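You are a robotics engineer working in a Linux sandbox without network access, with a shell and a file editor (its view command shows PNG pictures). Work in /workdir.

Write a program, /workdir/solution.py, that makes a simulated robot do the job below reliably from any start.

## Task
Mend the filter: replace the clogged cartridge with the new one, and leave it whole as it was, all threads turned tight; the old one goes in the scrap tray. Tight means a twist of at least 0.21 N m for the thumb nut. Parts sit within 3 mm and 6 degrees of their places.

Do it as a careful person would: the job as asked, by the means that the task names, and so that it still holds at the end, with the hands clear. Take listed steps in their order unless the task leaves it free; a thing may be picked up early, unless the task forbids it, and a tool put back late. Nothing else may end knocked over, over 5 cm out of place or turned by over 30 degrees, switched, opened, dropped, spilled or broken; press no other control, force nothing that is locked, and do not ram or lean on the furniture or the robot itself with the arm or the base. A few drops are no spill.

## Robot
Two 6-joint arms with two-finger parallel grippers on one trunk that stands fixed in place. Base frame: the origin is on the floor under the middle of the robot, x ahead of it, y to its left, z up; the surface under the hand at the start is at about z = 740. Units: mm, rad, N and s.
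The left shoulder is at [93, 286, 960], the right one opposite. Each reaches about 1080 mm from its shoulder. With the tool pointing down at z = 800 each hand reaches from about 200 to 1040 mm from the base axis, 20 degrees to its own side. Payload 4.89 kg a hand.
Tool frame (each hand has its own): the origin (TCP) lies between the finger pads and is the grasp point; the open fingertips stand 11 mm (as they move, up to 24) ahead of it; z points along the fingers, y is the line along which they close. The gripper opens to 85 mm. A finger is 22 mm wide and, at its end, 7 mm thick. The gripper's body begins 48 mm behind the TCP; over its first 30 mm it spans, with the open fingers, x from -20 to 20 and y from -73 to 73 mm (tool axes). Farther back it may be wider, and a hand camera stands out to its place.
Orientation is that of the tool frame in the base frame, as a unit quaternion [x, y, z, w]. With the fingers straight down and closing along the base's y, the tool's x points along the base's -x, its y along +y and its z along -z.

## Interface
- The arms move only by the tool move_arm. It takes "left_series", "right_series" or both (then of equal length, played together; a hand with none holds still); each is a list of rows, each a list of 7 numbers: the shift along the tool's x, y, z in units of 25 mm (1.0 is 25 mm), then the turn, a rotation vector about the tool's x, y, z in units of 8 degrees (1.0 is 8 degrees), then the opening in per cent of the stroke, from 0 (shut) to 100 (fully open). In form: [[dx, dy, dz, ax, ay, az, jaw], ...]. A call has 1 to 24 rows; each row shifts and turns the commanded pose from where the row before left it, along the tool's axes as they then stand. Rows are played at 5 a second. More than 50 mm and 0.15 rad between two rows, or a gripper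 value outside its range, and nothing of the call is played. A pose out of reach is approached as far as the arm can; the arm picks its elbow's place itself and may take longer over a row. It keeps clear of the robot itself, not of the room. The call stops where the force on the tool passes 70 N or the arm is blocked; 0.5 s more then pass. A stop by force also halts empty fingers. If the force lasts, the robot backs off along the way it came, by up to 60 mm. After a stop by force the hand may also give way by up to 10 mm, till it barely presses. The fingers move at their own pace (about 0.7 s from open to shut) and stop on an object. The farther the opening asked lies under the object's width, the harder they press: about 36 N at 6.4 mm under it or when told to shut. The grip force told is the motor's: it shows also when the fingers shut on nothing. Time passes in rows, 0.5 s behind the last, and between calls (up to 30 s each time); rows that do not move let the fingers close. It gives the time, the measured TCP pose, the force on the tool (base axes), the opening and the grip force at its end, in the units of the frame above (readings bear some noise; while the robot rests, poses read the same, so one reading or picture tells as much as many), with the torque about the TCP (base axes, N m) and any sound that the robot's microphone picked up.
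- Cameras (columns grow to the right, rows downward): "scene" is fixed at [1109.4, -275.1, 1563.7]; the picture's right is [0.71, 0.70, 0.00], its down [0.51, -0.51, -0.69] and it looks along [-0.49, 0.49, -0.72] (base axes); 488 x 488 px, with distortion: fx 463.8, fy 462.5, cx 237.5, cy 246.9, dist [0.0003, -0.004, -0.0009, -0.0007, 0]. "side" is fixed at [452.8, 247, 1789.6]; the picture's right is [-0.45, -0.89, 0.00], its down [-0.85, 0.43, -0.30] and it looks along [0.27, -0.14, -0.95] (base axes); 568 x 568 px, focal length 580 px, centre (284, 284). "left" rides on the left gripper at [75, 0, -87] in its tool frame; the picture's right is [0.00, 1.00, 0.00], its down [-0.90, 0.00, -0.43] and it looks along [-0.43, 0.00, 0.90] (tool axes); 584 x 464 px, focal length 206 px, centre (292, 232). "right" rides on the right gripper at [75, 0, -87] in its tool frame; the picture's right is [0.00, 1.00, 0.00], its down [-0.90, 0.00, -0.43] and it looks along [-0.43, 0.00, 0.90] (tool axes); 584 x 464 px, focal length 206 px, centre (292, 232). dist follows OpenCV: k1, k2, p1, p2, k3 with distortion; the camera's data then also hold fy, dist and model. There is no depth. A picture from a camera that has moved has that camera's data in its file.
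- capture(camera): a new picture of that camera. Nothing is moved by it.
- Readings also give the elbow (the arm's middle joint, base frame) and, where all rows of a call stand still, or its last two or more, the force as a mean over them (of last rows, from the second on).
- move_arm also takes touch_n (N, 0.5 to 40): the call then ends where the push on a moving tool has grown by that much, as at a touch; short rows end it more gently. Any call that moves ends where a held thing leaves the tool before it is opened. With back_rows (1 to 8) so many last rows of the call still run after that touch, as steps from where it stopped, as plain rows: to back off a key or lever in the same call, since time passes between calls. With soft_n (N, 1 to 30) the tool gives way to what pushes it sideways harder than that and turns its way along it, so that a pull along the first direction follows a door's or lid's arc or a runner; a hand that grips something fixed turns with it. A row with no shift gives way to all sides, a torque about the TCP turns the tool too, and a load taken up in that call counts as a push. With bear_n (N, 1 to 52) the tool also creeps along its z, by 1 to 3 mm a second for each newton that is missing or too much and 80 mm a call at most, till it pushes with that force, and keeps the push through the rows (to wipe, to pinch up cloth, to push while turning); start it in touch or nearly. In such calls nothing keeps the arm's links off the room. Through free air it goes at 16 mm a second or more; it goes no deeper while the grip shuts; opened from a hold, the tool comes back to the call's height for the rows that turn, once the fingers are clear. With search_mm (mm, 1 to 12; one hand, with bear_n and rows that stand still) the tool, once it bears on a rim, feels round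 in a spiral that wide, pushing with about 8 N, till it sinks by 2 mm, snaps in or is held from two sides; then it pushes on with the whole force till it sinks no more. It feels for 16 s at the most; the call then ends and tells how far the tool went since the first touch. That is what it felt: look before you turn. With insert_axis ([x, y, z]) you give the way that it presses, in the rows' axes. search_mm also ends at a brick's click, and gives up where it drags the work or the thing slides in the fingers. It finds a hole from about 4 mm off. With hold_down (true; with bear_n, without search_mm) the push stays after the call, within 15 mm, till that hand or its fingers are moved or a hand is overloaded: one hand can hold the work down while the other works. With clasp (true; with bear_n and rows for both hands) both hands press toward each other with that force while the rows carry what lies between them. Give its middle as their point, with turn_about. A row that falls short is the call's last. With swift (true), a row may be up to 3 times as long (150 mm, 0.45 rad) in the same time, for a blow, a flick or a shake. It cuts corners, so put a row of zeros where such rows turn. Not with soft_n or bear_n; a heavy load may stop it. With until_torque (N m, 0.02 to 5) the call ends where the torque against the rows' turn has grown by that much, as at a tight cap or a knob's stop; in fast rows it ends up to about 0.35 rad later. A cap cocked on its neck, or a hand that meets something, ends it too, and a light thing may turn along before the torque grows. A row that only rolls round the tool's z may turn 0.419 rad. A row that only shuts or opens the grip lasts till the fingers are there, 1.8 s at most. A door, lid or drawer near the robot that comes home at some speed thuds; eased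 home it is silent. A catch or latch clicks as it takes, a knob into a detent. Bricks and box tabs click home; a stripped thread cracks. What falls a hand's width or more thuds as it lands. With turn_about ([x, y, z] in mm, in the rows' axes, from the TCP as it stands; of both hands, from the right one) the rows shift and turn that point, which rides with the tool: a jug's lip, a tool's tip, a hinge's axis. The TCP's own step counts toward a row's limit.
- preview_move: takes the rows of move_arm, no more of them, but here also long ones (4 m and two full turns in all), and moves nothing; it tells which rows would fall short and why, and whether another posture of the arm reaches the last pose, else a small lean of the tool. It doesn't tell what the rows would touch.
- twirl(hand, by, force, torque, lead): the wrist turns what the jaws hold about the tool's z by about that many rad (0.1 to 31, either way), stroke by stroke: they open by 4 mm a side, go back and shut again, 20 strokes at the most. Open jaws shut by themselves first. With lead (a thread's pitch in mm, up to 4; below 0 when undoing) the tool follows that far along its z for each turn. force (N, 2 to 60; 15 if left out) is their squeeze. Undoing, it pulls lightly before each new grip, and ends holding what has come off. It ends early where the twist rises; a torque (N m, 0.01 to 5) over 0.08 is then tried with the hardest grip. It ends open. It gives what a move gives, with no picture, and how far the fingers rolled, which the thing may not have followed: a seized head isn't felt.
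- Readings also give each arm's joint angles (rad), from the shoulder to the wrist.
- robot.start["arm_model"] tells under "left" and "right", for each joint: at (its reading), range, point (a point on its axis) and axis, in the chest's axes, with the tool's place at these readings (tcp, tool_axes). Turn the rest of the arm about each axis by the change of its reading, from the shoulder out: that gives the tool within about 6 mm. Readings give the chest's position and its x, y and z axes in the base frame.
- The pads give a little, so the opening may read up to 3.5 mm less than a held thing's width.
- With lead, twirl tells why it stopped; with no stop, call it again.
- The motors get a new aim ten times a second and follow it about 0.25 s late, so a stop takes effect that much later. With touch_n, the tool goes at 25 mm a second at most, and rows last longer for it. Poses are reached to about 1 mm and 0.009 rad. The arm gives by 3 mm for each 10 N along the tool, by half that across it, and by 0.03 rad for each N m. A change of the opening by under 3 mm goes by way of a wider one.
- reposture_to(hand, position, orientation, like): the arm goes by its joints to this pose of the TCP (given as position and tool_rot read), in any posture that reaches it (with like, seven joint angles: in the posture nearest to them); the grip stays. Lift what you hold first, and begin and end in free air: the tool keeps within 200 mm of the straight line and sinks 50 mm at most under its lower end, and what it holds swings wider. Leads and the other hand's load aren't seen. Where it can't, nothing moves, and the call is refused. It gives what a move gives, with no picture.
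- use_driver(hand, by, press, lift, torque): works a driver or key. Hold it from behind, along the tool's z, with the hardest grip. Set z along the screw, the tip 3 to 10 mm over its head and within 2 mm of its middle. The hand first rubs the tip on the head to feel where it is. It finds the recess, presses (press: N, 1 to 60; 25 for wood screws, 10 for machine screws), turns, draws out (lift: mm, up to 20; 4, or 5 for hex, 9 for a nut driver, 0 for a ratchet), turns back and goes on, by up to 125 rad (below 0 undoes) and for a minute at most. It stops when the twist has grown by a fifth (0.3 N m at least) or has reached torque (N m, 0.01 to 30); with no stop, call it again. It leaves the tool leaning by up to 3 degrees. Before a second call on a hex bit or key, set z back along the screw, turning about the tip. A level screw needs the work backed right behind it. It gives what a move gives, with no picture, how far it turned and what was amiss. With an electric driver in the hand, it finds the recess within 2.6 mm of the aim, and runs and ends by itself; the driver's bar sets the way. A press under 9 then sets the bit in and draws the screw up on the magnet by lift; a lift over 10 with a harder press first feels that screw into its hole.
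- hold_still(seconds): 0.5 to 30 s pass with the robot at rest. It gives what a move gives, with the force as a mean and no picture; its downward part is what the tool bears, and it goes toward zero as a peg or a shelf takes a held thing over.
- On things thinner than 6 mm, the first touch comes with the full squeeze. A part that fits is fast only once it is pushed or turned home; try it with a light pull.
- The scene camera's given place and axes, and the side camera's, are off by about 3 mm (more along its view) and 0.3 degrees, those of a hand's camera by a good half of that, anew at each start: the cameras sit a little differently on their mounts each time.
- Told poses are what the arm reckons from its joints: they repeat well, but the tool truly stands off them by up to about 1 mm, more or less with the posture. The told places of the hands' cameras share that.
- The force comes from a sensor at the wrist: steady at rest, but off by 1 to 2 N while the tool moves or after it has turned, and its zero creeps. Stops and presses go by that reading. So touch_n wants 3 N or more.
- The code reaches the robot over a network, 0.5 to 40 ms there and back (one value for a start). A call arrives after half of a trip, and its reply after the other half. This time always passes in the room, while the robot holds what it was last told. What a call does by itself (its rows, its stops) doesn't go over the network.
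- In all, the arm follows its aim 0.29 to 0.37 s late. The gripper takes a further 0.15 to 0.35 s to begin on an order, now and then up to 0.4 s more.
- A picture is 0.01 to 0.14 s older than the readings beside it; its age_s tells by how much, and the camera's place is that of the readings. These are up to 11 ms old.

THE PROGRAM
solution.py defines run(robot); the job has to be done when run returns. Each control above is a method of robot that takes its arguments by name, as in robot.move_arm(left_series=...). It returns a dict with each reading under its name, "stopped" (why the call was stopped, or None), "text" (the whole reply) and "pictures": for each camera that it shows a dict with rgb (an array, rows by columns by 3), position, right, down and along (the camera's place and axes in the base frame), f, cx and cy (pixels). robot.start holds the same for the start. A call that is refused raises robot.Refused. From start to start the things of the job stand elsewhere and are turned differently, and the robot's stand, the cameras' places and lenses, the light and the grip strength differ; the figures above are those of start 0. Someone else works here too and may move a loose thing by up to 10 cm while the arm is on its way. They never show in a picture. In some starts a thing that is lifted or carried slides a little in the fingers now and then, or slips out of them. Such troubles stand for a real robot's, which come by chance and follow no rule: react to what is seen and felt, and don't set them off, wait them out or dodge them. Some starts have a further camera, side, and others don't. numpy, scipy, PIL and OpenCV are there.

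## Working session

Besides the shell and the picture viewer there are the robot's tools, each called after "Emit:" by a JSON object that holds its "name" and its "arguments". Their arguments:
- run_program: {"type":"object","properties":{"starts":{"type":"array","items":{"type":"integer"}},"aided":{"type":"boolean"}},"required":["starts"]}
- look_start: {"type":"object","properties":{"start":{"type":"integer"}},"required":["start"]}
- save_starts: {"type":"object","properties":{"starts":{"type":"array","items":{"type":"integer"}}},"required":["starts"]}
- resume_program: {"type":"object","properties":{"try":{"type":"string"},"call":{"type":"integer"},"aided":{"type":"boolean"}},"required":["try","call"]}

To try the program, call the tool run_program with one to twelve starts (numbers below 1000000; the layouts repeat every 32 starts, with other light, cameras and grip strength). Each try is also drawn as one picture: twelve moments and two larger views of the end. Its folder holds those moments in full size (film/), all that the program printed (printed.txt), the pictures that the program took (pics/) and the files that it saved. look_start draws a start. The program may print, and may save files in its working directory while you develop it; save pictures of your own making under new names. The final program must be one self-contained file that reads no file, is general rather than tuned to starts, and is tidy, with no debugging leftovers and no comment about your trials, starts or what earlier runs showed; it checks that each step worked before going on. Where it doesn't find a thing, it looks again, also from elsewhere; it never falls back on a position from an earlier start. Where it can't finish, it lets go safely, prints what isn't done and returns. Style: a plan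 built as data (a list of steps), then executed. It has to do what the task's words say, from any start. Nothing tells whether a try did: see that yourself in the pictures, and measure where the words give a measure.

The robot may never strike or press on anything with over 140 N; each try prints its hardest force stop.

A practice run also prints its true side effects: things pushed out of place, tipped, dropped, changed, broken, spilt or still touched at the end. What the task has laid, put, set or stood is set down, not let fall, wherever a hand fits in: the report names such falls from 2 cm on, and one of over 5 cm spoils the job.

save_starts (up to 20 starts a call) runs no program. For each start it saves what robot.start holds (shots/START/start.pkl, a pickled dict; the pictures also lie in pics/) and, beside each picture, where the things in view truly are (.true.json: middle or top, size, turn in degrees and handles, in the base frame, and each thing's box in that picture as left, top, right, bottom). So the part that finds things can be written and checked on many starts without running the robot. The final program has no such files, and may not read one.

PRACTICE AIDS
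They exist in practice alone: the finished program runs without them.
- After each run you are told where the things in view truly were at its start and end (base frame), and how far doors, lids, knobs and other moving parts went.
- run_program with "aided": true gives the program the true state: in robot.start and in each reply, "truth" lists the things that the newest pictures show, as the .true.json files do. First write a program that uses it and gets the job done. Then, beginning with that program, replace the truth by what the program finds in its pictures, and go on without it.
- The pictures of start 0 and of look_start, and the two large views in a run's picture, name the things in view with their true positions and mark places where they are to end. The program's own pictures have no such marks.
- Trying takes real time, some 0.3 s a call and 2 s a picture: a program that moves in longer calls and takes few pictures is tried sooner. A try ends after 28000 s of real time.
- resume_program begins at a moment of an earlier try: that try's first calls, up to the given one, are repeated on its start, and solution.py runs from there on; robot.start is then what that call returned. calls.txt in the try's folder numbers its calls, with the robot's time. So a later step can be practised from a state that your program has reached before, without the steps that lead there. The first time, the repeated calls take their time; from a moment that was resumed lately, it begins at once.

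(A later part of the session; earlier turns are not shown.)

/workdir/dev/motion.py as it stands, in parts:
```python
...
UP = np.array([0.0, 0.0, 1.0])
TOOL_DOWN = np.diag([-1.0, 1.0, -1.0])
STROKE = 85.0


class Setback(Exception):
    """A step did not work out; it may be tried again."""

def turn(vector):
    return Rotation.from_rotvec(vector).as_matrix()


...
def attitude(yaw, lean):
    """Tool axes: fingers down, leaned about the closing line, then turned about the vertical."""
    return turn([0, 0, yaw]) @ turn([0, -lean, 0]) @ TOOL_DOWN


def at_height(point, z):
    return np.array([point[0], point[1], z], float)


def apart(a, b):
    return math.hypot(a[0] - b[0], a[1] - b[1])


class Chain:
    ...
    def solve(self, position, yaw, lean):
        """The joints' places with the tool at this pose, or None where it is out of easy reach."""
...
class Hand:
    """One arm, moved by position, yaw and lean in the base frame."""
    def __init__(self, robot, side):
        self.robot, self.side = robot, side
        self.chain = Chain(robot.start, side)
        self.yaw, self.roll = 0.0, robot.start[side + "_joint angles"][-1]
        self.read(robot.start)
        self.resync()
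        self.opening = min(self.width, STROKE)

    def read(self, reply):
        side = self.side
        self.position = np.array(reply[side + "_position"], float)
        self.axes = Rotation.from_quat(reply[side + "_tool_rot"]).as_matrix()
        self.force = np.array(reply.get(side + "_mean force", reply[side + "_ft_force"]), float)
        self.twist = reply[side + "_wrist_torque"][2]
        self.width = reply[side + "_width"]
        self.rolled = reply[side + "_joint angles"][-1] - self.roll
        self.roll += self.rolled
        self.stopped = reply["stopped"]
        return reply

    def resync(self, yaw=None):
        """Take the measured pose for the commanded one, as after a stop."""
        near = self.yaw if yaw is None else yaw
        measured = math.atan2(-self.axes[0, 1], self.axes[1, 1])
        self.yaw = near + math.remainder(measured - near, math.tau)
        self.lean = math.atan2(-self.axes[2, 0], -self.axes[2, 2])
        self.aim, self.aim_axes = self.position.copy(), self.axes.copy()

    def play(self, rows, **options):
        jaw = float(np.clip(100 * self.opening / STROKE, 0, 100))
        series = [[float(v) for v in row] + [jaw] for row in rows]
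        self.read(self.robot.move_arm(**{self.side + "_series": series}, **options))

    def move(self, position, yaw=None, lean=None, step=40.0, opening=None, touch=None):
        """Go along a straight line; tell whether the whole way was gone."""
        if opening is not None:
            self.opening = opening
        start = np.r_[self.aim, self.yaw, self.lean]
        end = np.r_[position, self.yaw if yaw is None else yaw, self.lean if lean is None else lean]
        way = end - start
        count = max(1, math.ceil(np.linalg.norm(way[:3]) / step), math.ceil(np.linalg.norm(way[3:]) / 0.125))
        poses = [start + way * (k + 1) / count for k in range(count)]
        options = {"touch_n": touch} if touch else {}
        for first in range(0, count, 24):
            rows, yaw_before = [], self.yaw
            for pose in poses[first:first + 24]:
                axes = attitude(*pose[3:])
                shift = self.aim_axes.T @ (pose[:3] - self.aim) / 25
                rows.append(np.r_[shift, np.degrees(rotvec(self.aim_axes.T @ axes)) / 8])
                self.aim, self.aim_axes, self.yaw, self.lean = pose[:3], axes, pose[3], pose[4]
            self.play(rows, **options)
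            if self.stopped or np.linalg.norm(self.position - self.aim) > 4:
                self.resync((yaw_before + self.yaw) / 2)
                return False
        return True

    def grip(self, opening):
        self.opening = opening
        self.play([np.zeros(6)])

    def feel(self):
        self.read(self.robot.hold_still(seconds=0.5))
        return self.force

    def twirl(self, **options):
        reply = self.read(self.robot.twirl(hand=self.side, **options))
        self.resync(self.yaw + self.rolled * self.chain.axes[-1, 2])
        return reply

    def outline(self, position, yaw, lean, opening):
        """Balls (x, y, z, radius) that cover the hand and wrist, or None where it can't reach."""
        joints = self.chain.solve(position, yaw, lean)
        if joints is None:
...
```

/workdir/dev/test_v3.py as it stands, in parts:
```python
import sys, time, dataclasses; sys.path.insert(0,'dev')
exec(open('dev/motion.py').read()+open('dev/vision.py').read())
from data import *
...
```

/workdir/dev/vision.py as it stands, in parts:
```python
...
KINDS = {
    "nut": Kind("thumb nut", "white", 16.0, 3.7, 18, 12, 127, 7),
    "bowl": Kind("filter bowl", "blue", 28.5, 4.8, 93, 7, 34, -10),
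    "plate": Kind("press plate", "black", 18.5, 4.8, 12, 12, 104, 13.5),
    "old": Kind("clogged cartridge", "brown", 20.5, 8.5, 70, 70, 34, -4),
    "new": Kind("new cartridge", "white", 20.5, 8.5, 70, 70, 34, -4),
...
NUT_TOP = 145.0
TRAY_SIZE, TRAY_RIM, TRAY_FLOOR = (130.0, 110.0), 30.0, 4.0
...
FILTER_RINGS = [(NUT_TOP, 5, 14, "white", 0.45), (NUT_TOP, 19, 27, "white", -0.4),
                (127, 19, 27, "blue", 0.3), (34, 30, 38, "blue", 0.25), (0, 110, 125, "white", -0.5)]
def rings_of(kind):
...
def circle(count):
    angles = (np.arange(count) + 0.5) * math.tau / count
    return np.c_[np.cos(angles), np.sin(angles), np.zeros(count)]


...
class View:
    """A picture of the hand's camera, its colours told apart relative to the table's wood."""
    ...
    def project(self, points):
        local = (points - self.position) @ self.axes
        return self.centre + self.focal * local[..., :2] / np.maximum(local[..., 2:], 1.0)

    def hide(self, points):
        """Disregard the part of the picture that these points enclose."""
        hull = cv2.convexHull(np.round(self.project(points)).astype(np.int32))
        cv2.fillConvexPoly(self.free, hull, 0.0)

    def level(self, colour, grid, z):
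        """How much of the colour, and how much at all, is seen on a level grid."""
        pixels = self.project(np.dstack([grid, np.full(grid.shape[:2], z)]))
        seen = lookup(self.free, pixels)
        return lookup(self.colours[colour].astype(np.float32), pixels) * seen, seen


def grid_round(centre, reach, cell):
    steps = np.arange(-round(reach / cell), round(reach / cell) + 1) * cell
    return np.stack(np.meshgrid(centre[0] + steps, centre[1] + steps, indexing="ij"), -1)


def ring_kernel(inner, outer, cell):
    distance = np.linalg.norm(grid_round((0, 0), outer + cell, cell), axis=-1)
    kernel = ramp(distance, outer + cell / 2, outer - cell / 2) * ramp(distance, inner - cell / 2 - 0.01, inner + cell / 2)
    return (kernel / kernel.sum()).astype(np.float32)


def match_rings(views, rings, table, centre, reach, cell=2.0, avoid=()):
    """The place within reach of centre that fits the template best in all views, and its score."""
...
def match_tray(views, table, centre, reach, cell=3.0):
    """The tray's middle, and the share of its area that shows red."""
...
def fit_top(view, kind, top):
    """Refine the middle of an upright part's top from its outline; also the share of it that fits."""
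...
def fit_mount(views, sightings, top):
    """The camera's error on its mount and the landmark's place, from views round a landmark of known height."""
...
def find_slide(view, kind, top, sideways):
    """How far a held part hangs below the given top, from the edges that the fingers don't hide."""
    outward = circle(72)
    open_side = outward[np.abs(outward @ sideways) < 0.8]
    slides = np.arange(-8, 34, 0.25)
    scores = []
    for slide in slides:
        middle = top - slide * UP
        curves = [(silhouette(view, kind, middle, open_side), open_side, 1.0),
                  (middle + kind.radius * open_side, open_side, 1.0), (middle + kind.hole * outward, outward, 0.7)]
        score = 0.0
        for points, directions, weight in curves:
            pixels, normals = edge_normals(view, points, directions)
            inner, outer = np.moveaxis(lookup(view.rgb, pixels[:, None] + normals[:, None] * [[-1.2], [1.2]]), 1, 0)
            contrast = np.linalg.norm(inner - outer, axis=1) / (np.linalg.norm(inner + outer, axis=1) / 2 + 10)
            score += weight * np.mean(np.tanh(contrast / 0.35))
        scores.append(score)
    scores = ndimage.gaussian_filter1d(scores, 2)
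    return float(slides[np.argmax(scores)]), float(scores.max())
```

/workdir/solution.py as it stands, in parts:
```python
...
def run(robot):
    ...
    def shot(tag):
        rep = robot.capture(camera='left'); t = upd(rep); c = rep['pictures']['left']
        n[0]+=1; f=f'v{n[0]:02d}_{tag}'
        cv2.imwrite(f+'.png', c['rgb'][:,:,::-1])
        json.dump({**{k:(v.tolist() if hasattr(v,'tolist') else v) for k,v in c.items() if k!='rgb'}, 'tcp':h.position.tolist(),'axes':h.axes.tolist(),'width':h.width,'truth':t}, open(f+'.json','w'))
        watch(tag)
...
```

```bash
cd /workdir
sed -i 's/"white", 16.0, 3.7, 18, 12, 127, 7/"white", 16.0, 3.7, 18, 11, 127, 7/' dev/vision.py
python3 - <<'EOF'
s=open('dev/motion.py').read()
old=s[s.index("            self.play(rows, **options)\n            if self.stopped"):s.index("    def grip(self, opening):")]
new='''            self.play(rows, **options)
            if self.stopped or np.linalg.norm(self.position - self.aim) > 5:
                self.resync((yaw_before + self.yaw) / 2)
                return False
            self.aim = self.aim + 0.4 * (self.position - self.aim)
        return True

    def trim(self, position):
        """Take out the fraction of a millimetre by which the hand stands beside a place."""
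        for _ in range(3):
            miss = at_height(position - self.position, 0)
            if np.linalg.norm(miss) < 0.4:
                break
            self.move(self.aim + miss)

    def search(self):
        """Bear down lightly and feel round for the way in."""
        down = [float(v) for v in self.axes.T @ -UP]
        self.play([np.zeros(6)] * 2, bear_n=9, search_mm=3.5, insert_axis=down)
        self.resync()

'''
s=s.replace(old,new)
s=s.replace('''    def feel(self):
        self.read(self.robot.hold_still(seconds=0.5))
        return self.force
''','''    def rest(self, seconds=0.5):
        self.read(self.robot.hold_still(seconds=seconds))
''')
s=s.replace('''        self.force = np.array(reply.get(side + "_mean force", reply[side + "_ft_force"]), float)
''','')
s=s.replace('''        self.opening = min(self.width, STROKE)
''','''        self.opening = min(self.width, STROKE)
        self.mount = np.zeros(6)
''')
s=s.replace('''STROKE = 85.0
''','''STROKE = 85.0
FINGERTIPS = 24.0
CAMERA = np.array([75.0, 0.0, -87.0])
''')
s=s.replace('''

def turn(vector):''','''

class OutOfReach(Setback):
    """The working hand has no pose for a place."""


def turn(vector):''')
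open('dev/motion.py','w').write(s)
EOF
cat > dev/job.py <<'EOF'


TABLE = 740.0
PITCH = 1.25
TIGHT, TWIST = 0.21, 0.32
NUT_LOOSE = 7.0                     # the nut's height over its seat where its thread begins
ENTRY = {"nut": 16.0, "plate": 39.0, "bowl": 23.0, "new": 12.0}     # height over the seat where the fit gets narrow
LOW_LOOK, HIGH_LOOK = 280.0, 400.0  # camera over the table; from the higher one the hand clears the leaflet
YAWS = sorted(np.radians(np.arange(-165, 166, 15)), key=abs)
LEANS = np.radians([0, 10, 20, 25, 30, -20, 35, -30, 40, -40, 50])


@dataclass
class Hold:
    """A part in the fingers."""
    name: str
    offset: np.ndarray      # middle of its top in the tool frame, as gripped
    seen: float = 0.0       # what find_slide gave as it was gripped
    slide: float = 0.0      # how far it has slid down since


class Job:
    def __init__(self, robot):
        self.robot = robot
        self.hands = [Hand(robot, "left"), Hand(robot, "right")]
        self.hand = self.hands[0]
        self.table = TABLE
        self.rod = self.tray = self.hold = None
        self.place = {name: "rod" for name in KINDS} | {"new": "table"}
        self.top = {}
        self.views = []

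    # ---- moving

    def other_hand(self):
        return self.hands[1 - self.hands.index(self.hand)]

    def stow(self, hand):
        """Take a hand up and to its own side."""
        height = self.table + HIGH_LOOK
        base = hand.chain.base
        inward = np.array([base[0] + 390, base[1] * 1.15, height])
        hand.move(at_height(hand.aim, max(hand.aim[2], self.table + NUT_TOP + 45)))
        on_the_way = hand.aim + (inward - hand.aim) * min(1.0, 120 / max(apart(inward, hand.aim), 1.0))
        hand.move(at_height(on_the_way, max(hand.aim[2], self.table + 260)))
        hand.move(inward, 0.0, 0.0, opening=STROKE)

    def change_hands(self):
        self.stow(self.hand)
        self.hand = self.other_hand()

    def held_top(self):
        return self.hand.position + self.hand.axes @ self.hold.offset - self.hold.slide * UP

    def tcp_for(self, top, yaw):
        """Where the TCP stands when the held part's top is at this place."""
        return top + self.hold.slide * UP - attitude(yaw, self.hand.lean) @ self.hold.offset

    def clear_height(self):
        """The TCP's height at which the hand and its load pass over the filter."""
        hang = FINGERTIPS
        if self.hold:
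            hang = max(hang, self.hand.position[2] - self.held_top()[2] + KINDS[self.hold.name].height)
        return self.table + NUT_TOP + 16 + hang

    def move(self, *args, **options):
        arrived = self.hand.move(*args, **options)
        self.check_hold()
        return arrived

    def check_hold(self):
        if self.hold and self.hand.width < 2 * KINDS[self.hold.name].radius - 12:
            name = self.hold.name
            self.top[name], self.place[name], self.hold = at_height(self.hand.position, self.table), "lost", None
            raise Setback(f"the {KINDS[name].label} slipped out of the fingers")

    def travel(self, position, yaw, lean, opening=None):
        """Up to the clear height, across, and down to a pose at or over that height."""
        hand, clear = self.hand, self.clear_height()
        if hand.aim[2] < clear - 2:
            self.move(at_height(hand.aim, clear), step=25)
        position = at_height(position, max(position[2], clear))
        across = at_height(position, max(position[2], hand.aim[2]))
        if hand.chain.solve(across, yaw, lean) is None:
            across = position
        if not any(self.move(across, yaw, lean, opening=opening) for _ in range(2)):
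            raise Setback(f"the hand didn't get to {np.round(position)}: {hand.stopped}")
        if across[2] > position[2] + 1 and not self.move(position, touch=10):
            raise Setback("the hand met something on its way down")

    def obstacles(self, name, at_rod):
        """Upright cylinders (x, y, radius, top) round all that the hand mustn't touch."""
        things = [(*self.rod, 66, self.table + 35)]
        if not at_rod:
            built = [KINDS[k] for k, place in self.place.items() if place == "rod"]
            things += [(*self.rod, 5, self.table + NUT_TOP)]
            things += [(*self.rod, kind.radius, self.table + kind.seat + kind.height) for kind in built]
        if self.tray is not None:
            things.append((*self.tray, 78, self.table + TRAY_RIM))
        for other, top in self.top.items():
            if other != name and self.place[other] in ("table", "tray"):
                things.append((top[0], top[1], KINDS[other].radius, top[2]))
        return np.array(things)

    def best_yaw(self, name, top, lean, at_rod):
        """The plainest yaw at which the hand holds a part there with room to spare, and that room."""
        kind, hand = KINDS[name], self.hand
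        things = self.obstacles(name, at_rod)
        position = top + kind.grip * UP
        above = at_height(top, self.table + NUT_TOP + 20 + kind.height + kind.grip)
        best = (None, -np.inf)
        for yaw in YAWS:
            balls = hand.outline(position, yaw, lean, 2 * kind.radius + 20)
            if balls is None or hand.chain.solve(above, yaw, lean) is None:
                continue
            beside = np.linalg.norm(balls[:, None, :2] - things[:, :2], axis=2) - things[:, 2]
            over = balls[:, None, 2] - things[:, 3]
            room = float((np.hypot(np.maximum(beside, 0), np.maximum(over, 0)) - balls[:, 3:]).min())
            if room > 8:
                return yaw, 8.0
            if room > best[1]:
                best = (yaw, room)
        return best

    def choose_grip(self, name, top, goal):
        """Yaw and lean for taking a part, such that the hand can also bring it to its goal."""
        best = (None, None, -5.0)
        for lean in LEANS[:1] if name == "nut" and goal == "rod" else LEANS:
            yaw, room = self.best_yaw(name, top, lean, self.place[name] == "rod")
            if room > best[2] and goal != "table":
                room = min(room, self.best_yaw(name, self.goal_top(name, goal), lean, goal == "rod")[1])
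            if room > best[2]:
                best = (yaw, lean, room)
            if room >= 8:
                break
        if best[0] is None:
            raise OutOfReach(f"no grip brings the {KINDS[name].label} to the {goal}")
        return best[:2]

    def goal_top(self, name, goal):
        kind = KINDS[name]
        if goal == "tray":
            return at_height(self.tray, self.table + TRAY_FLOOR + kind.height)
        return at_height(self.rod, self.table + kind.seat + kind.height)

    # ---- looking

    def look(self):
        hand = self.hand
        hand.rest()
        self.check_hold()
        view = View(self.robot.capture(camera=hand.side)["pictures"][hand.side], hand.width, hand.mount)
        if self.hold:
            kind = KINDS[self.hold.name]
            gripped = hand.position + hand.axes @ self.hold.offset
            self.hold.slide = find_slide(view, kind, gripped, hand.axes[:, 1]) - self.hold.seen
            rim = self.held_top() + (kind.radius + 4) * circle(16)
            view.hide(np.r_[rim, rim - kind.height * UP])
        return view

    def look_down_on(self, point, height, yaws=YAWS):
        """A picture with the camera straight over a point, or as near to that as the arm reaches."""
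        chain = self.hand.chain
        camera = at_height(point, self.table + height)
        inward = at_height(chain.base - camera, 0) / apart(chain.base, camera)
        for back in range(0, 400, 30):
            for yaw in yaws:
                position = camera + back * inward - attitude(yaw, 0) @ CAMERA
                if chain.solve(position, yaw, 0.0) is not None:
                    self.travel(position, yaw, 0.0, opening=STROKE)
                    return self.look()
        raise OutOfReach(f"the camera doesn't get over {np.round(point[:2])}")

    def look_around(self, centre, wide):
        """Pictures from high over a place and its surroundings."""
        span = 300 if wide else 190
        offsets = [(-span / 2, span), (span / 4, 0), (-span / 2, -span)] + [(-span, 0)] * wide
        return [self.look_down_on(centre[:2] + offset, HIGH_LOOK, YAWS[:1]) for offset in offsets]

    def taken(self, name):
        """Circles in which another thing than this part is known to stand."""
        others = [(*top[:2], 25) for other, top in self.top.items() if other != name and self.place[other] == "table"]
        return others + [(*self.rod, 55)]

    def spot(self, name, view, guess):
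        """The top of a part that stands near guess in this view, or None."""
        kind = KINDS[name]
        place, score = match_rings([view], rings_of(kind), self.table, guess, 125, 1.5, self.taken(name))
        if score < 0.55:
            return None
        top, good = fit_top(view, kind, at_height(place, self.table + kind.height))
        return top if good > 0.6 else None

    def guesses(self, name):
        """Places to look for a part, each with the camera's height: first where it was, then farther."""
        if name in self.top:
            yield self.top[name], LOW_LOOK
            yield self.top[name], HIGH_LOOK
        for wide in (False, True):
            views, tried = self.look_around(self.rod, wide), self.taken(name)
            for _ in range(2):
                place, score = match_rings(views, rings_of(KINDS[name]), self.table, self.rod, 550, 2.5, tried)
                if score > 0.3:
                    tried.append((*place, 40))
                    yield place, HIGH_LOOK

    def locate(self, name):
        """Find a part on the table, till it stands still right under the camera."""
        for guess, height in self.guesses(name):
            for _ in range(5):
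                view = self.look_down_on(guess, height)
                top = self.spot(name, view, guess)
                if top is None:
                    break
                if height == LOW_LOOK and apart(top, guess) < 8:
                    self.top[name], self.place[name] = top, "table"
                    self.follow_others(name, view)
                    return top
                guess, height = top, LOW_LOOK
        raise Setback(f"the {KINDS[name].label} is nowhere to be seen")

    def follow_others(self, name, view):
        for other, top in self.top.items():
            if other != name and self.place[other] == "table":
                found = self.spot(other, view, top)
                self.top[other] = top if found is None else found

    def locate_tray(self):
        for wide in (None, False, True):
            if wide is None and self.tray is None:
                continue
            if wide is not None:
                self.tray = match_tray(self.look_around(self.rod, wide), self.table, self.rod, 600)[0]
            for _ in range(3):
                place, score = match_tray([self.look_down_on(self.tray, HIGH_LOOK)], self.table, self.tray, 150)
                if score < 0.4:
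                    break
                shift, self.tray = apart(place, self.tray), place
                if shift < 25 and score > 0.7:
                    return
        raise Setback("the scrap tray is nowhere to be seen")

    def free_spot(self, name, view, chains):
        """Bare table near the filter that these arms reach, away from all other things."""
        cell = 10.0
        grid = grid_round(self.rod, 400, cell)
        bare = cv2.filter2D(view.level("wood", grid, self.table)[0], -1, ring_kernel(0, 45, cell))
        others = [(top, 115) for other, top in self.top.items() if other != name and self.place[other] == "table"]
        for centre, radius in others + [(self.rod, 145)] + [(self.tray, 150)] * (self.tray is not None):
            bare[np.linalg.norm(grid - centre[:2], axis=-1) < radius] = 0
        bare[grid[..., 0] > self.rod[0] + 20] = 0
        towards = np.mean([chain.base[1] for chain in chains]) - self.rod[1]
        liked = self.rod + (-70, math.copysign(150, towards))
        for place in sorted(grid[bare > 0.95], key=lambda place: apart(place, liked)):
            above = at_height(place, self.clear_height())
            if all(chain.solve(above + 25 * UP, 0.0, 0.0) is not None for chain in chains):
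                return place
        return None

    # ---- taking and putting

    def close_on(self, name, top):
        """Shut the fingers on a part and check that it is between them as expected."""
        hand, kind = self.hand, KINDS[name]
        hand.grip(0)
        if abs(hand.width - 2 * kind.radius) < 3.5:
            self.note_hold(name, top)
            if abs(self.hold.seen) < 4.5:
                return
        self.hold = None
        hand.grip(2 * kind.radius + 20)
        raise Setback(f"the {kind.label} wasn't between the fingers as expected")

    def note_hold(self, name, top):
        hand = self.hand
        offset = hand.axes.T @ (top - hand.position)
        offset[1] = 0.0
        self.hold = Hold(name, offset)
        self.look()
        self.hold.seen, self.hold.slide = self.hold.slide, 0.0

    def lower_round(self, name, top, yaw, lean):
        """Bring the open fingers round a part; on the table, only if it still stands there."""
        kind = KINDS[name]
        position = top + kind.grip * UP
        self.travel(position, yaw, lean, opening=2 * kind.radius + 20)
        if self.place[name] == "table":
            if not self.move(top + (FINGERTIPS + 14) * UP, touch=8):
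                raise Setback(f"the hand met something over the {kind.label}")
            again, good = fit_top(self.look(), kind, top)
            if good < 0.45 or apart(again, top) > 2.5:
                raise Setback(f"the {kind.label} isn't where it was")
            top = (top + again) / 2
            position = top + kind.grip * UP
        if not self.move(position, touch=6):
            raise Setback(f"the fingers met something at the {kind.label}")
        self.hand.trim(position)
        return top

    def unscrew(self):
        hand = self.hand
        self.lower_round("nut", self.nut_top(), 0.0, 0.0)
        for _ in range(6):
            reason = hand.twirl(by=-31, lead=-PITCH)["stopped"]
            if reason:
                break
        if abs(hand.width - 2 * KINDS["nut"].radius) > 3.5:
            hand.opening = hand.width
            raise Setback(f"the thumb nut didn't come off: {reason}")
        hand.opening = 0
        self.note_hold("nut", hand.position - KINDS["nut"].grip * UP)
        self.hold.seen, self.hold.slide = 0.0, self.hold.seen

    def nut_top(self):
        """Touch the nut's top with the shut fingers."""
        hand = self.hand
        touching = at_height(self.rod, self.table + NUT_TOP + FINGERTIPS)
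        self.travel(touching + 24 * UP, 0.0, 0.0, opening=0)
        hand.grip(0)
        if self.move(touching - 10 * UP, step=2, touch=3):
            raise Setback("the thumb nut wasn't felt on the filter")
        top = at_height(self.rod, hand.position[2] - FINGERTIPS)
        self.move(hand.aim + 12 * UP)
        return top

    def take(self, name, goal):
        if self.place[name] == "rod" and name == "nut":
            self.unscrew()
        else:
            top = self.goal_top(name, "rod") if self.place[name] == "rod" else self.locate(name)
            top = self.lower_round(name, top, *self.choose_grip(name, top, goal))
            self.close_on(name, top)
        self.place[name] = "hand"

    def lift(self):
        """Raise the held part till it is seen to hang clear over the rod."""
        for _ in range(4):
            if self.hand.position[2] < self.clear_height() - 3:
                self.move(at_height(self.hand.aim, self.clear_height()), step=10)
            view = self.look()
            if self.hand.position[2] > self.clear_height() - 6:
                return view
        raise Setback(f"the {KINDS[self.hold.name].label} doesn't come clear")

    def bring_over(self, top, at_rod):
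        name = self.hold.name
        yaw, room = self.best_yaw(name, top, self.hand.lean, at_rod)
        if room < -5:
            raise Setback(f"the hand doesn't get the {KINDS[name].label} there as it holds it")
        self.travel(self.tcp_for(top, yaw), yaw, self.hand.lean)
        return self.look()

    def sink(self, top, brake=5.0):
        """Lower the held part till it bears on something; tell how far over the given top it is then."""
        hand = self.hand
        height = self.tcp_for(top, hand.yaw)[2]
        if hand.aim[2] < height + brake + 1 or self.move(at_height(hand.aim, height + brake), touch=5):
            self.move(at_height(hand.aim, height - 6), step=2, touch=3.5)
        bears = bool(hand.stopped)
        self.look()
        return self.held_top()[2] - top[2] if bears else -np.inf

    def release(self, place):
        hand, name = self.hand, self.hold.name
        self.top[name], self.place[name], self.hold = self.held_top(), place, None
        hand.grip(2 * KINDS[name].radius + 18)
        self.move(at_height(hand.aim, self.clear_height()), step=20)

    def set_down(self, top, place):
        for _ in range(3):
            if abs(self.sink(top)) < 3.2:
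                return self.release(place)
        raise Setback(f"the {KINDS[self.hold.name].label} didn't come to stand on the {place}")

    def put_on_table(self, chains=None):
        name, view = self.hold.name, self.lift()
        for _ in range(3):
            place = self.free_spot(name, view, chains or [self.hand.chain])
            if place is not None:
                top = at_height(place, self.table + KINDS[name].height)
                self.bring_over(top, False)
                return self.set_down(top, "table")
            inward = self.hand.chain.base - self.hand.aim
            self.move(self.hand.aim + at_height(inward, 0) * 0.1 + 35 * UP)
            view = self.look()
        raise Setback("there is no bare spot on the table")

    def put_in_tray(self):
        self.lift()
        for _ in range(4):
            top = self.goal_top(self.hold.name, "tray")
            place, score = match_tray([self.bring_over(top, False)], self.table, self.tray, 150)
            if score < 0.25:
                break
            shift, self.tray = apart(place, self.tray), place
            if shift < 12:
                return self.set_down(top, "tray")
        raise Setback("the scrap tray isn't where it was")

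    def put_on_rod(self):
        hand, name = self.hand, self.hold.name
        kind = KINDS[name]
        seated = self.goal_top(name, "rod")
        top = seated + (NUT_LOOSE if name == "nut" else 0) * UP
        self.lift()
        self.bring_over(top, True)
        if abs(self.hold.slide) > min(10, kind.height / 3.5):
            raise Setback(f"the {kind.label} has slid too far in the fingers")
        if self.move(self.tcp_for(seated + (ENTRY[name] + 6) * UP, hand.yaw), touch=5):
            hand.trim(self.tcp_for(top, hand.yaw))
        for _ in range(4):
            over = self.sink(top)
            if abs(over) < 2.8:
                break
            if over > 0:
                hand.search()
                self.move(hand.aim + 1.0 * UP)
        else:
            raise Setback(f"the {kind.label} doesn't go down onto its seat")
        if name == "nut":
            self.place[name], self.hold = "rod", None
        else:
            self.release("rod")

    # ---- the plan's steps

    def find_filter(self):
        """Find the filter from above and take the hand on its side for the work."""
        self.stow(self.other_hand())
        middle, tried = np.array([720.0, 60.0]), []
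        for wide in (False, True):
            self.views = self.look_around(middle, wide)
            for _ in range(3):
                guess = match_rings(self.views, FILTER_RINGS, self.table, middle, 520, 3.0, tried)[0]
                view = self.look_down_on(guess, HIGH_LOOK)
                place, score = match_rings([view], FILTER_RINGS, self.table, guess, 40, 1.5)
                if score > 0.55:
                    self.rod = place
                    self.views.append(view)
                    if apart(place, self.other_hand().chain.base) < apart(place, self.hand.chain.base):
                        self.change_hands()
                    return
                tried.append((*guess, 50))
        raise Setback("the filter is nowhere to be seen")

    def gauge_filter(self):
        """Measure the rod's place and the camera's seat on the hand, by looking at the nut from all sides."""
        hand, views, sightings = self.hand, [], []
        stations = [(0, 260, 30), (-90, 200, 20), (-150, 260, 75), (0, 190, 75), (150, 215, 75), (90, 200, 20), (0, 190, 0)]
        for yaw, height, ahead in stations:
            yaw = math.radians(yaw)
            position = at_height(self.rod, self.table + height) - attitude(yaw, 0)[:, 0] * ahead
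            options = [(position + step * (at_height(hand.chain.base, position[2]) - position), yaw * share)
                       for step in np.arange(0, 0.15, 0.015) for share in (1.0, 0.85)]
            pose = next((pose for pose in options if hand.chain.solve(*pose, 0.0) is not None), None)
            if pose is None:
                continue
            self.travel(*pose, 0.0, opening=STROKE)
            view = self.look()
            self.views.append(view)
            place, score = match_rings([view], FILTER_RINGS[:3], self.table, self.rod, 15, 1.0)
            top, good = fit_top(view, KINDS["nut"], at_height(place, self.table + NUT_TOP))
            if score > 0.3 and good > 0.6:
                views.append(view)
                sightings.append(view.project(top))
        if len(views) < 4:
            raise Setback("the thumb nut wasn't seen from enough sides")
        self.rod = fit_mount(views, sightings, at_height(self.rod, self.table + NUT_TOP))[1][:2]
        felt = self.nut_top()
        mount, top, spread = fit_mount(views, sightings, felt)
        if spread > 0.6:
            raise Setback("the views of the thumb nut don't agree")
        hand.mount, self.rod, self.table = mount, top[:2], felt[2] - NUT_TOP

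    def note_things(self):
        """Note where the tray and the new cartridge stand, to keep clear of them."""
        place, score = match_tray(self.views[:4], self.table, self.rod, 600)
        if score > 0.3:
            self.tray = place
        kind = KINDS["new"]
        place, score = match_rings(self.views, rings_of(kind), self.table, self.rod, 450, 2.0, self.taken("new"))
        if score > 0.4:
            self.top["new"] = at_height(place, self.table + kind.height)
        self.views = []

    def shift(self, name, goal):
        """Bring a part from where it is to the table, the tray or its seat on the rod."""
        if self.place[name] == goal:
            return
        if goal == "tray":
            self.locate_tray()
        try:
            self.take(name, goal)
        except OutOfReach:
            return self.relay(name, goal)
        {"table": self.put_on_table, "tray": self.put_in_tray, "rod": self.put_on_rod}[goal]()

    def relay(self, name, goal):
        """Pass a part between the hands by way of the table."""
        chains = [hand.chain for hand in self.hands]
        if goal == "tray":
            self.take(name, "table")
            self.put_on_table(chains)
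        self.change_hands()
        try:
            if goal == "tray":
                self.locate_tray()
                self.take(name, "tray")
                return self.put_in_tray()
            self.take(name, "table")
            self.put_on_table(chains)
        finally:
            self.free_hand()
            self.change_hands()
        self.shift(name, goal)

    def tighten(self):
        hand = self.hand
        for _ in range(5):
            reason = hand.twirl(by=31, lead=PITCH, torque=TWIST)["stopped"]
            if reason:
                break
        hand.grip(2 * KINDS["nut"].radius + 20)
        height = self.nut_top()[2] - self.table - NUT_TOP
        if abs(height) > 1.5:
            raise Setback(f"the thumb nut stands {height:.1f} mm off its seat: {reason}")

    def free_hand(self):
        """Set down whatever is held, and raise the hand."""
        for _ in range(2):
            if self.hold:
                try:
                    self.put_on_table()
                except Setback as setback:
                    print(setback)
        if self.hold:
            self.move(at_height(self.hand.aim, self.table), step=4, touch=4)
            self.release("lost")
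        self.hand.grip(max(self.hand.opening, self.hand.width))
        self.hand.move(at_height(self.hand.aim, max(self.hand.aim[2], self.clear_height())), step=20)

    def withdraw(self):
        self.stow(self.hand)


@dataclass(frozen=True)
class Step:
    text: str
    action: str
    arguments: tuple = ()
    tries: int = 5


def shift_step(name, goal):
    where = {"table": "aside", "tray": "in the scrap tray", "rod": "on the filter"}[goal]
    return Step(f"put the {KINDS[name].label} {where}", "shift", (name, goal))


def build_plan():
    covers = ["nut", "bowl", "plate"]
    return [
        Step("find the filter", "find_filter", tries=2),
        Step("measure the filter's place", "gauge_filter", tries=3),
        Step("note what stands round it", "note_things"),
        *[shift_step(name, "table") for name in covers],
        shift_step("old", "tray"),
        shift_step("new", "rod"),
        *[shift_step(name, "rod") for name in reversed(covers)],
        Step("turn the thumb nut tight", "tighten", tries=1),
        Step("take the hand away", "withdraw"),
    ]


def perform(job, step):
    for _ in range(step.tries):
        try:
            getattr(job, step.action)(*step.arguments)
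            return True
        except (Setback, job.robot.Refused) as setback:
            print(f"{step.text}: {setback}")
            job.free_hand()
    return False


def run(robot):
    job, plan = Job(robot), build_plan()
    for index, step in enumerate(plan):
        if not perform(job, step):
            job.withdraw()
            print("Not done: " + "; ".join(rest.text for rest in plan[index:-1]))
            return
    print("The filter is mended.")
EOF
python3 - <<'EOF'
s=open('dev/vision.py').read()
s=s.replace("    return float(slides[np.argmax(scores)]), float(scores.max())","    return float(slides[np.argmax(scores)])")
open('dev/vision.py','w').write(s)
EOF
cat > dev/harness.py <<'EOF'


# ---------------- practice harness (logging only) ----------------
import json as _json, functools as _ft, time as _time, traceback as _tb
np.set_printoptions(precision=1, suppress=True, linewidth=220)
_NAMES = {'nut':'thumb nut','bowl':'filter bowl','plate':'press plate','old':'clogged cartridge','new':'new cartridge'}
_log = open('log.txt', 'w'); _S = {'t': 0, 'truth': {}, 'n': 0, 'job': None, 'depth': 0, 'off': None}
def _L(*a): print(f"[{_S['t']:6.1f}]" + ' ' * _S['depth'], *a, file=_log, flush=True)
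def _truth(rep):
    t = rep.get('truth') or []
    for x in (t.get('things', t) if isinstance(t, dict) else t):
        c = np.array(x.get('centre', x.get('top'))); k = x['name']; old = _S['truth'].get(k); job = _S['job']
        held = job and job.hold and _NAMES[job.hold.name] == k
        if old and not held and not old.get('held') and np.linalg.norm(old['c'] - c) > 3.5 and k != 'scrap': _L('TRUE moved', k, old['c'], c, 'tilt', x.get('tilt'))
        _S['truth'][k] = dict(x, c=c, held=held)
_read0 = Hand.read
def _read(self, reply):
    _S['t'] = reply['time']; r = _read0(self, reply); _truth(reply)
    s = reply['stopped']
    if s and 'changed by as much' not in s: _L('stopped:', s[:130], self.position)
    return r
Hand.read = _read
def _wrap(cls, name, after=None):
    f = getattr(cls, name)
    @_ft.wraps(f)
    def g(self, *a, **k):
        _S['depth'] += 1
        try: r = f(self, *a, **k)
        finally: _S['depth'] -= 1
        _L(name, *[x for x in a if not isinstance(x, (View, list))], k or '', '->', after(self, r, *a) if after else r)
        return r
    setattr(cls, name, g)
def _true_top(name):
    x = _S['truth'].get(_NAMES[name]); return None if x is None else x['c'] + [0, 0, KINDS[name].height / 2]
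def _err(name, top):
    t = _true_top(name); return '' if t is None or top is None else f" err {top - t} tilt {_S['truth'][_NAMES[name]]['tilt']}"
_look0 = Job.look
def _look(self):
    rb = self.robot; job = self
    class P:
        def capture(_, camera):
            rep = rb.capture(camera=camera); _truth(rep); c = rep['pictures'][camera]; _S['n'] += 1
            f = f"v{_S['n']:03d}"; cv2.imwrite(f + '.png', c['rgb'][:, :, ::-1])
            _json.dump({**{k: (v.tolist() if hasattr(v, 'tolist') else v) for k, v in c.items() if k != 'rgb'}, 'tcp': job.hand.position.tolist(), 'axes': job.hand.axes.tolist(), 'width': job.hand.width, 'mount': job.hand.mount.tolist(), 'table': job.table, 'truth': rep.get('truth') or []}, open(f + '.json', 'w'))
            return rep
    self.robot = P()
    try: v = _look0(self)
    finally: self.robot = rb
    h = self.hand
    _L(f"look v{_S['n']:03d}", h.side[0], h.position, np.degrees([h.yaw, h.lean]).round(), (f"{self.hold.name} w{h.width} slide {self.hold.slide:.1f}" + _err(self.hold.name, self.held_top())) if self.hold else '')
    return v
Job.look = _look
_wrap(Job, 'spot', lambda s, r, name, *a: f"{r}" + _err(name, r))
for _n in ('choose_grip',): _wrap(Job, _n, lambda s, r, *a: np.degrees(r).round())
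for _n in ('sink', 'nut_top', 'free_spot', 'release', 'shift', 'change_hands'): _wrap(Job, _n)
_wrap(Job, 'locate_tray', lambda s, r: s.tray)
_wrap(Job, 'find_filter', lambda s, r: s.rod)
_wrap(Job, 'note_things', lambda s, r: (s.tray, s.top))
_wrap(Job, 'gauge_filter', lambda s, r: (s.rod, round(s.table, 1), s.hand.mount[:3], np.degrees(s.hand.mount[3:]).round(2)))
_wrap(Hand, 'search', lambda s, r: (print('search', end='; '), s.position)[1])
_wrap(Hand, 'twirl', lambda s, r: (r.get('fingers rolled'), r['stopped'], s.position, s.width))
_init0 = Job.__init__
def _init(self, robot): _init0(self, robot); _S['job'] = self; _truth(robot.start)
Job.__init__ = _init
_print0 = print
def print(*a, **k):
    _print0(*a, **k)
    if 'file' not in k: _L('PRINT', *a)
EOF
cat > dev/build.sh <<'EOF'
#!/bin/bash
cd /workdir
cat dev/head.py dev/motion.py dev/vision.py dev/job.py > solution.py
[ "$1" = dev ] && cat dev/harness.py >> solution.py
[ -n "$2" ] && cat "$2" >> solution.py
python3 -c "import ast;ast.parse(open('solution.py').read())"; wc -l solution.py
EOF
cat > dev/head.py <<'EOF'
"""Replace the water filter's clogged cartridge.

The thumb nut, bowl and press plate come off the central rod and are stood on the table, the clogged
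cartridge goes in the scrap tray, and the filter is built up again round the new one and turned tight.
Lengths are in mm, in the robot's base frame.
"""
EOF
chmod +x dev/build.sh; dev/build.sh dev
```

```text
1088 solution.py
```

Emit:
{"name": "run_program", "arguments": {"starts": [20,16], "aided": true}}

```text
start 20: the program ran to its end; ended at 738 s after 247 calls; force stops 0; side effects: none; picture: runs/011_start20/film.png
truly, at the start (base frame, mm): new cartridge middle [690.0, 114.0, 775.0], turned -84.0 degrees; press plate middle [610.0, 100.0, 850.0], turned -90.0 degrees; filter bowl middle [610.0, 100.0, 820.0], turned -90.0 degrees; thumb nut middle [610.0, 100.0, 876.0], turned -90.0 degrees; clogged cartridge middle [610.0, 100.0, 809.0], turned -90.0 degrees; scrap top [477.0, -174.0, 744.0], turned -46.0 degrees; scrap tray middle [477.0, -174.0, 755.0], turned -46.0 degrees
truly, at the end (base frame, mm): new cartridge middle [610.0, 101.0, 809.0], turned -64.0 degrees; press plate middle [610.0, 100.0, 850.0], turned -90.0 degrees; filter bowl middle [610.0, 100.0, 820.0], turned -90.0 degrees; thumb nut middle [610.0, 100.0, 876.0], turned -116.0 degrees; clogged cartridge middle [478.0, -173.0, 779.0], turned -90.0 degrees; scrap top [477.0, -174.0, 744.0], turned -46.0 degrees
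The filter is mended.

start 16: the program ran to its end; ended at 429 s after 154 calls; force stops 0; side effects: none; picture: runs/011_start16/film.png
truly, at the start (base frame, mm): new cartridge middle [969.0, 37.0, 775.0], turned -98.0 degrees; press plate middle [860.0, 100.0, 850.0], turned -90.0 degrees; filter bowl middle [860.0, 100.0, 820.0], turned -90.0 degrees; thumb nut middle [860.0, 100.0, 876.0], turned -90.0 degrees; clogged cartridge middle [860.0, 100.0, 809.0], turned -90.0 degrees; scrap top [887.0, -94.0, 744.0], turned -52.0 degrees
truly, at the end (base frame, mm): new cartridge middle [969.0, 37.0, 775.0], turned -98.0 degrees; press plate middle [720.0, 151.0, 746.0], turned -90.0 degrees; filter bowl middle [801.0, 251.0, 787.0], turned -90.0 degrees; thumb nut middle [679.0, 261.0, 749.0], turned -87.0 degrees; clogged cartridge middle [889.0, -95.0, 779.0], turned -90.0 degrees; scrap top [887.0, -94.0, 744.0], turned -52.0 degrees
put the new cartridge on the filter: the hand didn't get to [902. 116. 933.]: None
put the new cartridge on the filter: the hand didn't get to [902. 116. 933.]: None
put the new cartridge on the filter: the hand didn't get to [902. 116. 933.]: None
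put the new cartridge on the filter: the hand didn't get to [902. 116. 933.]: None
put the new cartridge on the filter: the hand didn't get to [902. 116. 933.]: None
Not done: put the new cartridge on the filter; put the press plate on the filter; put the filter bowl on the filter; put the thumb nut on the filter; turn the thumb nut tight
```

```bash
cd /workdir
cut -c1-150 runs/011_start20/log.txt | grep -v "look v0[01]" | head -90
```

```text
[  21.9] find_filter  -> [610.5  99. ]
[  70.6]  nut_top  -> [609.8 100.4 884.6]
[  70.6] gauge_filter  -> (array([609.8, 100.4]), np.float64(739.6), array([ 1.2,  0.7, -3. ]), array([ 0. ,  0.1, -0.1]))
[  70.6] note_things  -> (array([ 486.8, -166.6]), {'new': array([689.8, 114.4, 809.6])})
[  79.3]  nut_top  -> [609.8 100.4 884.4]
[ 154.7]  twirl {'by': -31, 'lead': -1.25} -> (-14.835, None, array([609.8, 100.6, 895.1]), 48.8)
[ 222.2]  twirl {'by': -31, 'lead': -1.25} -> (-12.566, None, array([610.2,  99.5, 899. ]), 48.8)
[ 286.5]   TRUE moved thumb nut [610. 100. 881.] [610. 100. 888.] tilt 1
[ 286.5]   stopped: it has come off its thread and is still held [610.  100.  906.3]
[ 286.5]  twirl {'by': -31, 'lead': -1.25} -> (-12.566, 'it has come off its thread and is still held', array([610. , 100. , 906.3]), 32.8)
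[ 289.9]  free_spot nut  -> [459.8 280.4]
[ 305.1]  sink [459.8 280.4 757.6]  -> 0.6000026123533644
[ 308.7]  release table  -> None
[ 308.7] shift nut table  -> None
[ 308.7]  choose_grip bowl [609.8 100.4 866.6] table  -> [0. 0.]
[ 321.8]  free_spot bowl  -> [569.8 240.4]
[ 334.9]  sink [569.8 240.4 832.6]  -> 0.10000039464841848
[ 338.2]  release table  -> None
[ 338.2] shift bowl table  -> None
[ 338.2]  choose_grip plate [609.8 100.4 855.6] table  -> [0. 0.]
[ 346.7]  look v020 l [610.2 100.3 869. ] [0. 0.] plate w36.8 slide 0.2 err [-0.2  0.3 -0.6] tilt 0
[ 349.7]  look v021 l [609.9 100.3 926.3] [0. 0.] plate w36.8 slide -0.2 err [-0.5  0.3  0.1] tilt 0
[ 349.7]  free_spot plate  -> [469.8 160.4]
[ 352.3]  look v022 l [470.9 161.2 925. ] [0. 0.] plate w36.8 slide -0.2 err [-0.5  0.2 -0.1] tilt 0
[ 361.9]   look v023 l [471.1 160.9 765.1] [-0.  0.] plate w36.8 slide -0.2 err [-0.2 -0.1 -0.1] tilt 0
[ 361.9]  sink [469.8 160.4 751.6]  -> 0.34863549059184606
[ 365.7]  release table  -> None
[ 365.7] shift plate table  -> None
[ 369.4]   look v024 l [ 562.9 -166.5 1051.6] [0. 0.] 
[ 369.4]  locate_tray  -> [ 477.8 -172.6]
[ 369.4]  choose_grip old [609.8 100.4 843.6] tray  -> [0. 0.]
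[ 384.7]  look v025 l [609.9 100.1 839. ] [0. 0.] old w40.0 slide -1.0 err [-0.2  0.1  0.6] tilt 0
[ 389.1]  look v026 l [610.3 100.3 965.4] [0. 0.] old w40.0 slide 0.8 err [ 0.2  0.3 -0.8] tilt 0
[ 392.6]  look v027 l [ 478.8 -172.2  965.8] [0. 0.] old w40.0 slide 0.0 err [-0.3 -0.2 -0.6] tilt 0
[ 402.0]   look v028 l [ 478.4 -172.8  809. ] [ 0. -0.] old w40.0 slide 0.5 err [ 0.3  0.2 -0.9] tilt 0
[ 402.0]  sink [ 477.8 -172.6  813.6]  -> -0.5012791942673402
[ 405.5]  release tray  -> None
[ 405.5] shift old tray  -> None
[ 409.4]  look v029 l [764.1 115.7 931.1] [0. 0.] 
[ 409.4]  spot new [689.8 114.4 809.6]  -> [689.5 114.5 809.6] err [-0.5  0.5 -0.4] tilt 0
[ 409.4]  spot nut [459.3 280.2 758.2]  -> None
[ 409.4]  spot bowl [570.5 240.8 832.7]  -> None
[ 409.4]  spot plate [470.8 160.9 751.9]  -> None
[ 409.4]  choose_grip new [689.5 114.5 809.6] rod  -> [-15.   0.]
[ 416.6]  look v030 l [689.6 114.3 848. ] [-15.   0.] 
[ 423.1]  look v031 l [689.7 114.9 805.6] [-15.   0.] new w41.2 slide -0.8 err [-0.1 -0.1  0.2] tilt 0
[ 428.3]  look v032 l [690.  114.8 967.2] [-15.   0.] new w41.2 slide 0.2 err [ 0.2 -0.2 -1.2] tilt 0
[ 430.7]  look v033 l [610.3 100.6 967.2] [0. 0.] new w40.8 slide 0.8 err [ 0.5 -0.4 -0.7] tilt 0
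[ 439.7]   look v034 l [609.9 100.8 839.7] [ 0. -0.] new w40.8 slide -0.2 err [ 0.1 -0.2 -0.2] tilt 0
[ 439.7]  sink [609.8 100.4 843.6]  -> 0.24652615095624242
[ 443.0]  release rod  -> None
[ 443.0] shift new rod  -> None
[ 445.3]  look v035 l [545.5 160.6 932. ] [0. 0.] 
[ 445.3]  spot plate [470.8 160.9 751.9]  -> [471.  161.3 751.6] err [-0.   0.3 -0.4] tilt 0
[ 445.3]  spot nut [459.3 280.2 758.2]  -> [459.3 283.1 757.6] err [-0.7  3.1 -0.4] tilt 0
[ 445.3]  spot bowl [570.5 240.8 832.7]  -> None
[ 445.3]  choose_grip plate [471.  161.3 751.6] rod  -> [0. 0.]
[ 454.7]  look v036 l [471.3 161.5 789.4] [0. 0.] 
[ 462.1]  look v037 l [471.  160.8 765. ] [0. 0.] plate w36.8 slide 0.2 err [ 0.1 -0.2 -0.7] tilt 0
[ 467.4]  look v038 l [470.4 161.  926.4] [0. 0.] plate w36.8 slide 0.2 err [ 0.5  0.  -1.3] tilt 0
[ 470.0]  look v039 l [609.6 100.2 926.9] [0. 0.] plate w36.8 slide 0.5 err [ 0.7  0.2 -1. ] tilt 0
[ 476.3]   look v040 l [610.   99.9 868.8] [-0.  0.] plate w36.8 slide 0.5 err [ 0.1 -0.1 -1.1] tilt 0
[ 476.3]  sink [609.8 100.4 855.6]  -> -0.7005886219614013
[ 479.0]  release rod  -> None
[ 479.0] shift plate rod  -> None
[ 481.5]  look v041 l [645.4 241.  932.3] [0. 0.] 
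[ 481.5]  spot bowl [570.5 240.8 832.7]  -> [570.  241.4 832.6] err [ 0.   0.4 -0.9] tilt 0
[ 481.5]  spot nut [459.3 283.1 757.6]  -> None
[ 481.5]  choose_grip bowl [570.  241.4 832.6] rod  -> [0. 0.]
[ 487.6]  look v042 l [570.7 241.7 870.8] [0. 0.] 
[ 493.4]  look v043 l [570.2 240.9 823. ] [0. 0.] bowl w56.8 slide 0.0 err [ 0.  -0.1 -0.9] tilt 0
[ 498.6]  look v044 l [570.1 241.1 984. ] [0. 0.] bowl w56.8 slide -0.2 err [-0.1  0.1 -0.6] tilt 0
[ 501.2]  look v045 l [609.8 100.5 984.4] [0. 0.] bowl w56.8 slide -0.8 err [-0.4  0.5  0.2] tilt 0
[ 510.2]   look v046 l [609.8 100.4 856.9] [ 0. -0.] bowl w56.8 slide -0.2 err [-0.4  0.4 -0.8] tilt 0
[ 510.2]  sink [609.8 100.4 866.6]  -> 0.14921988526134555
[ 513.1]  release rod  -> None
[ 513.1] shift bowl rod  -> None
[ 515.8]  look v047 l [534.8 282.1 933.3] [0. 0.] 
[ 515.8]  spot nut [459.3 283.1 757.6]  -> [459.1 280.6 757.6] err [-0.9  0.6 -0.4] tilt 0
[ 515.8]  choose_grip nut [459.1 280.6 757.6] rod  -> [0. 0.]
[ 525.6]  look v048 l [459.2 280.6 796.3] [0. 0.] 
[ 533.2]  look v049 l [459.9 280.4 764.7] [0. 0.] nut w32.8 slide -0.2 err [-0.7  0.4 -0.2] tilt 1
[ 538.4]  look v050 l [459.6 280.1 926. ] [0. 0.] nut w32.8 slide 0.0 err [ 0.   0.1 -0.1] tilt 1
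[ 541.4]  look v051 l [610.2 100.  925.9] [0. 0.] nut w32.8 slide -0.2 err [-0.4  0.   0. ] tilt 1
[ 548.1]   look v052 l [610.1 100.2 899.1] [-0. -0.] nut w32.8 slide -0.5 err [-0.5  0.2  0.5] tilt 0
[ 548.1]  sink [609.8 100.4 891.6]  -> 0.8982860510827777
[ 548.1] shift nut rod  -> None
[ 616.8] twirl {'by': 31, 'lead': 1.25, 'torque': 0.32} -> (18.675, None, array([610.1, 100.1, 896.5]), 48.8)
[ 686.0] twirl {'by': 31, 'lead': 1.25, 'torque': 0.32} -> (15.708, None, array([610.4, 100.4, 894.4]), 48.8)
[ 722.6]  stopped: the twist at the wrist rose to the torque asked for [610.3 100.3 894.1]
```

```bash
cd /workdir; cut -c1-150 runs/011_start16/log.txt | tail -14; grep -E "find_filter|note_things|gauge_f" runs/011_start16/log.txt
```

```text
[ 362.8]  choose_grip old [859.5 101.  844.1] tray  -> [ 0. 25.]
[ 383.6]  look v025 l [859.4 100.2 840.6] [ 0. 25.] old w40.0 slide -0.2 err [-0.5  0.2  0.3] tilt 0
[ 388.0]  look v026 l [858.8 100.3 967.1] [ 0. 25.] old w40.0 slide 0.5 err [-0.1  0.3 -0.9] tilt 0
[ 390.7]  look v027 l [889.1 -93.7 968. ] [ 0. 25.] old w40.0 slide 0.2 err [0.2 0.3 0.2] tilt 0
[ 400.3]   look v028 l [889.  -94.3 810.6] [ 0. 25.] old w40.0 slide 0.0 err [0.1 0.7 0.1] tilt 0
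[ 400.3]  sink [889.5 -94.  814.1]  -> -0.0044197949156341565
[ 403.6]  release tray  -> None
[ 403.6] shift old tray  -> None
[ 406.2] PRINT put the new cartridge on the filter: the hand didn't get to [902. 116. 933.]: None
[ 409.6] PRINT put the new cartridge on the filter: the hand didn't get to [902. 116. 933.]: None
[ 413.2] PRINT put the new cartridge on the filter: the hand didn't get to [902. 116. 933.]: None
[ 417.8] PRINT put the new cartridge on the filter: the hand didn't get to [902. 116. 933.]: None
[ 421.7] PRINT put the new cartridge on the filter: the hand didn't get to [902. 116. 933.]: None
[ 429.3] PRINT Not done: put the new cartridge on the filter; put the press plate on the filter; put the filter bowl on the filter; put the thumb nut 
[  22.5] find_filter  -> [861.  100.5]
[  66.4] gauge_filter  -> (array([859.5, 101. ]), np.float64(740.1), array([-0.3, -0.8,  1.5]), array([0.1, 0. , 0. ]))
[  66.4] note_things  -> (array([886.5, -91. ]), {'new': array([967.5,  39. , 810.1])})
```

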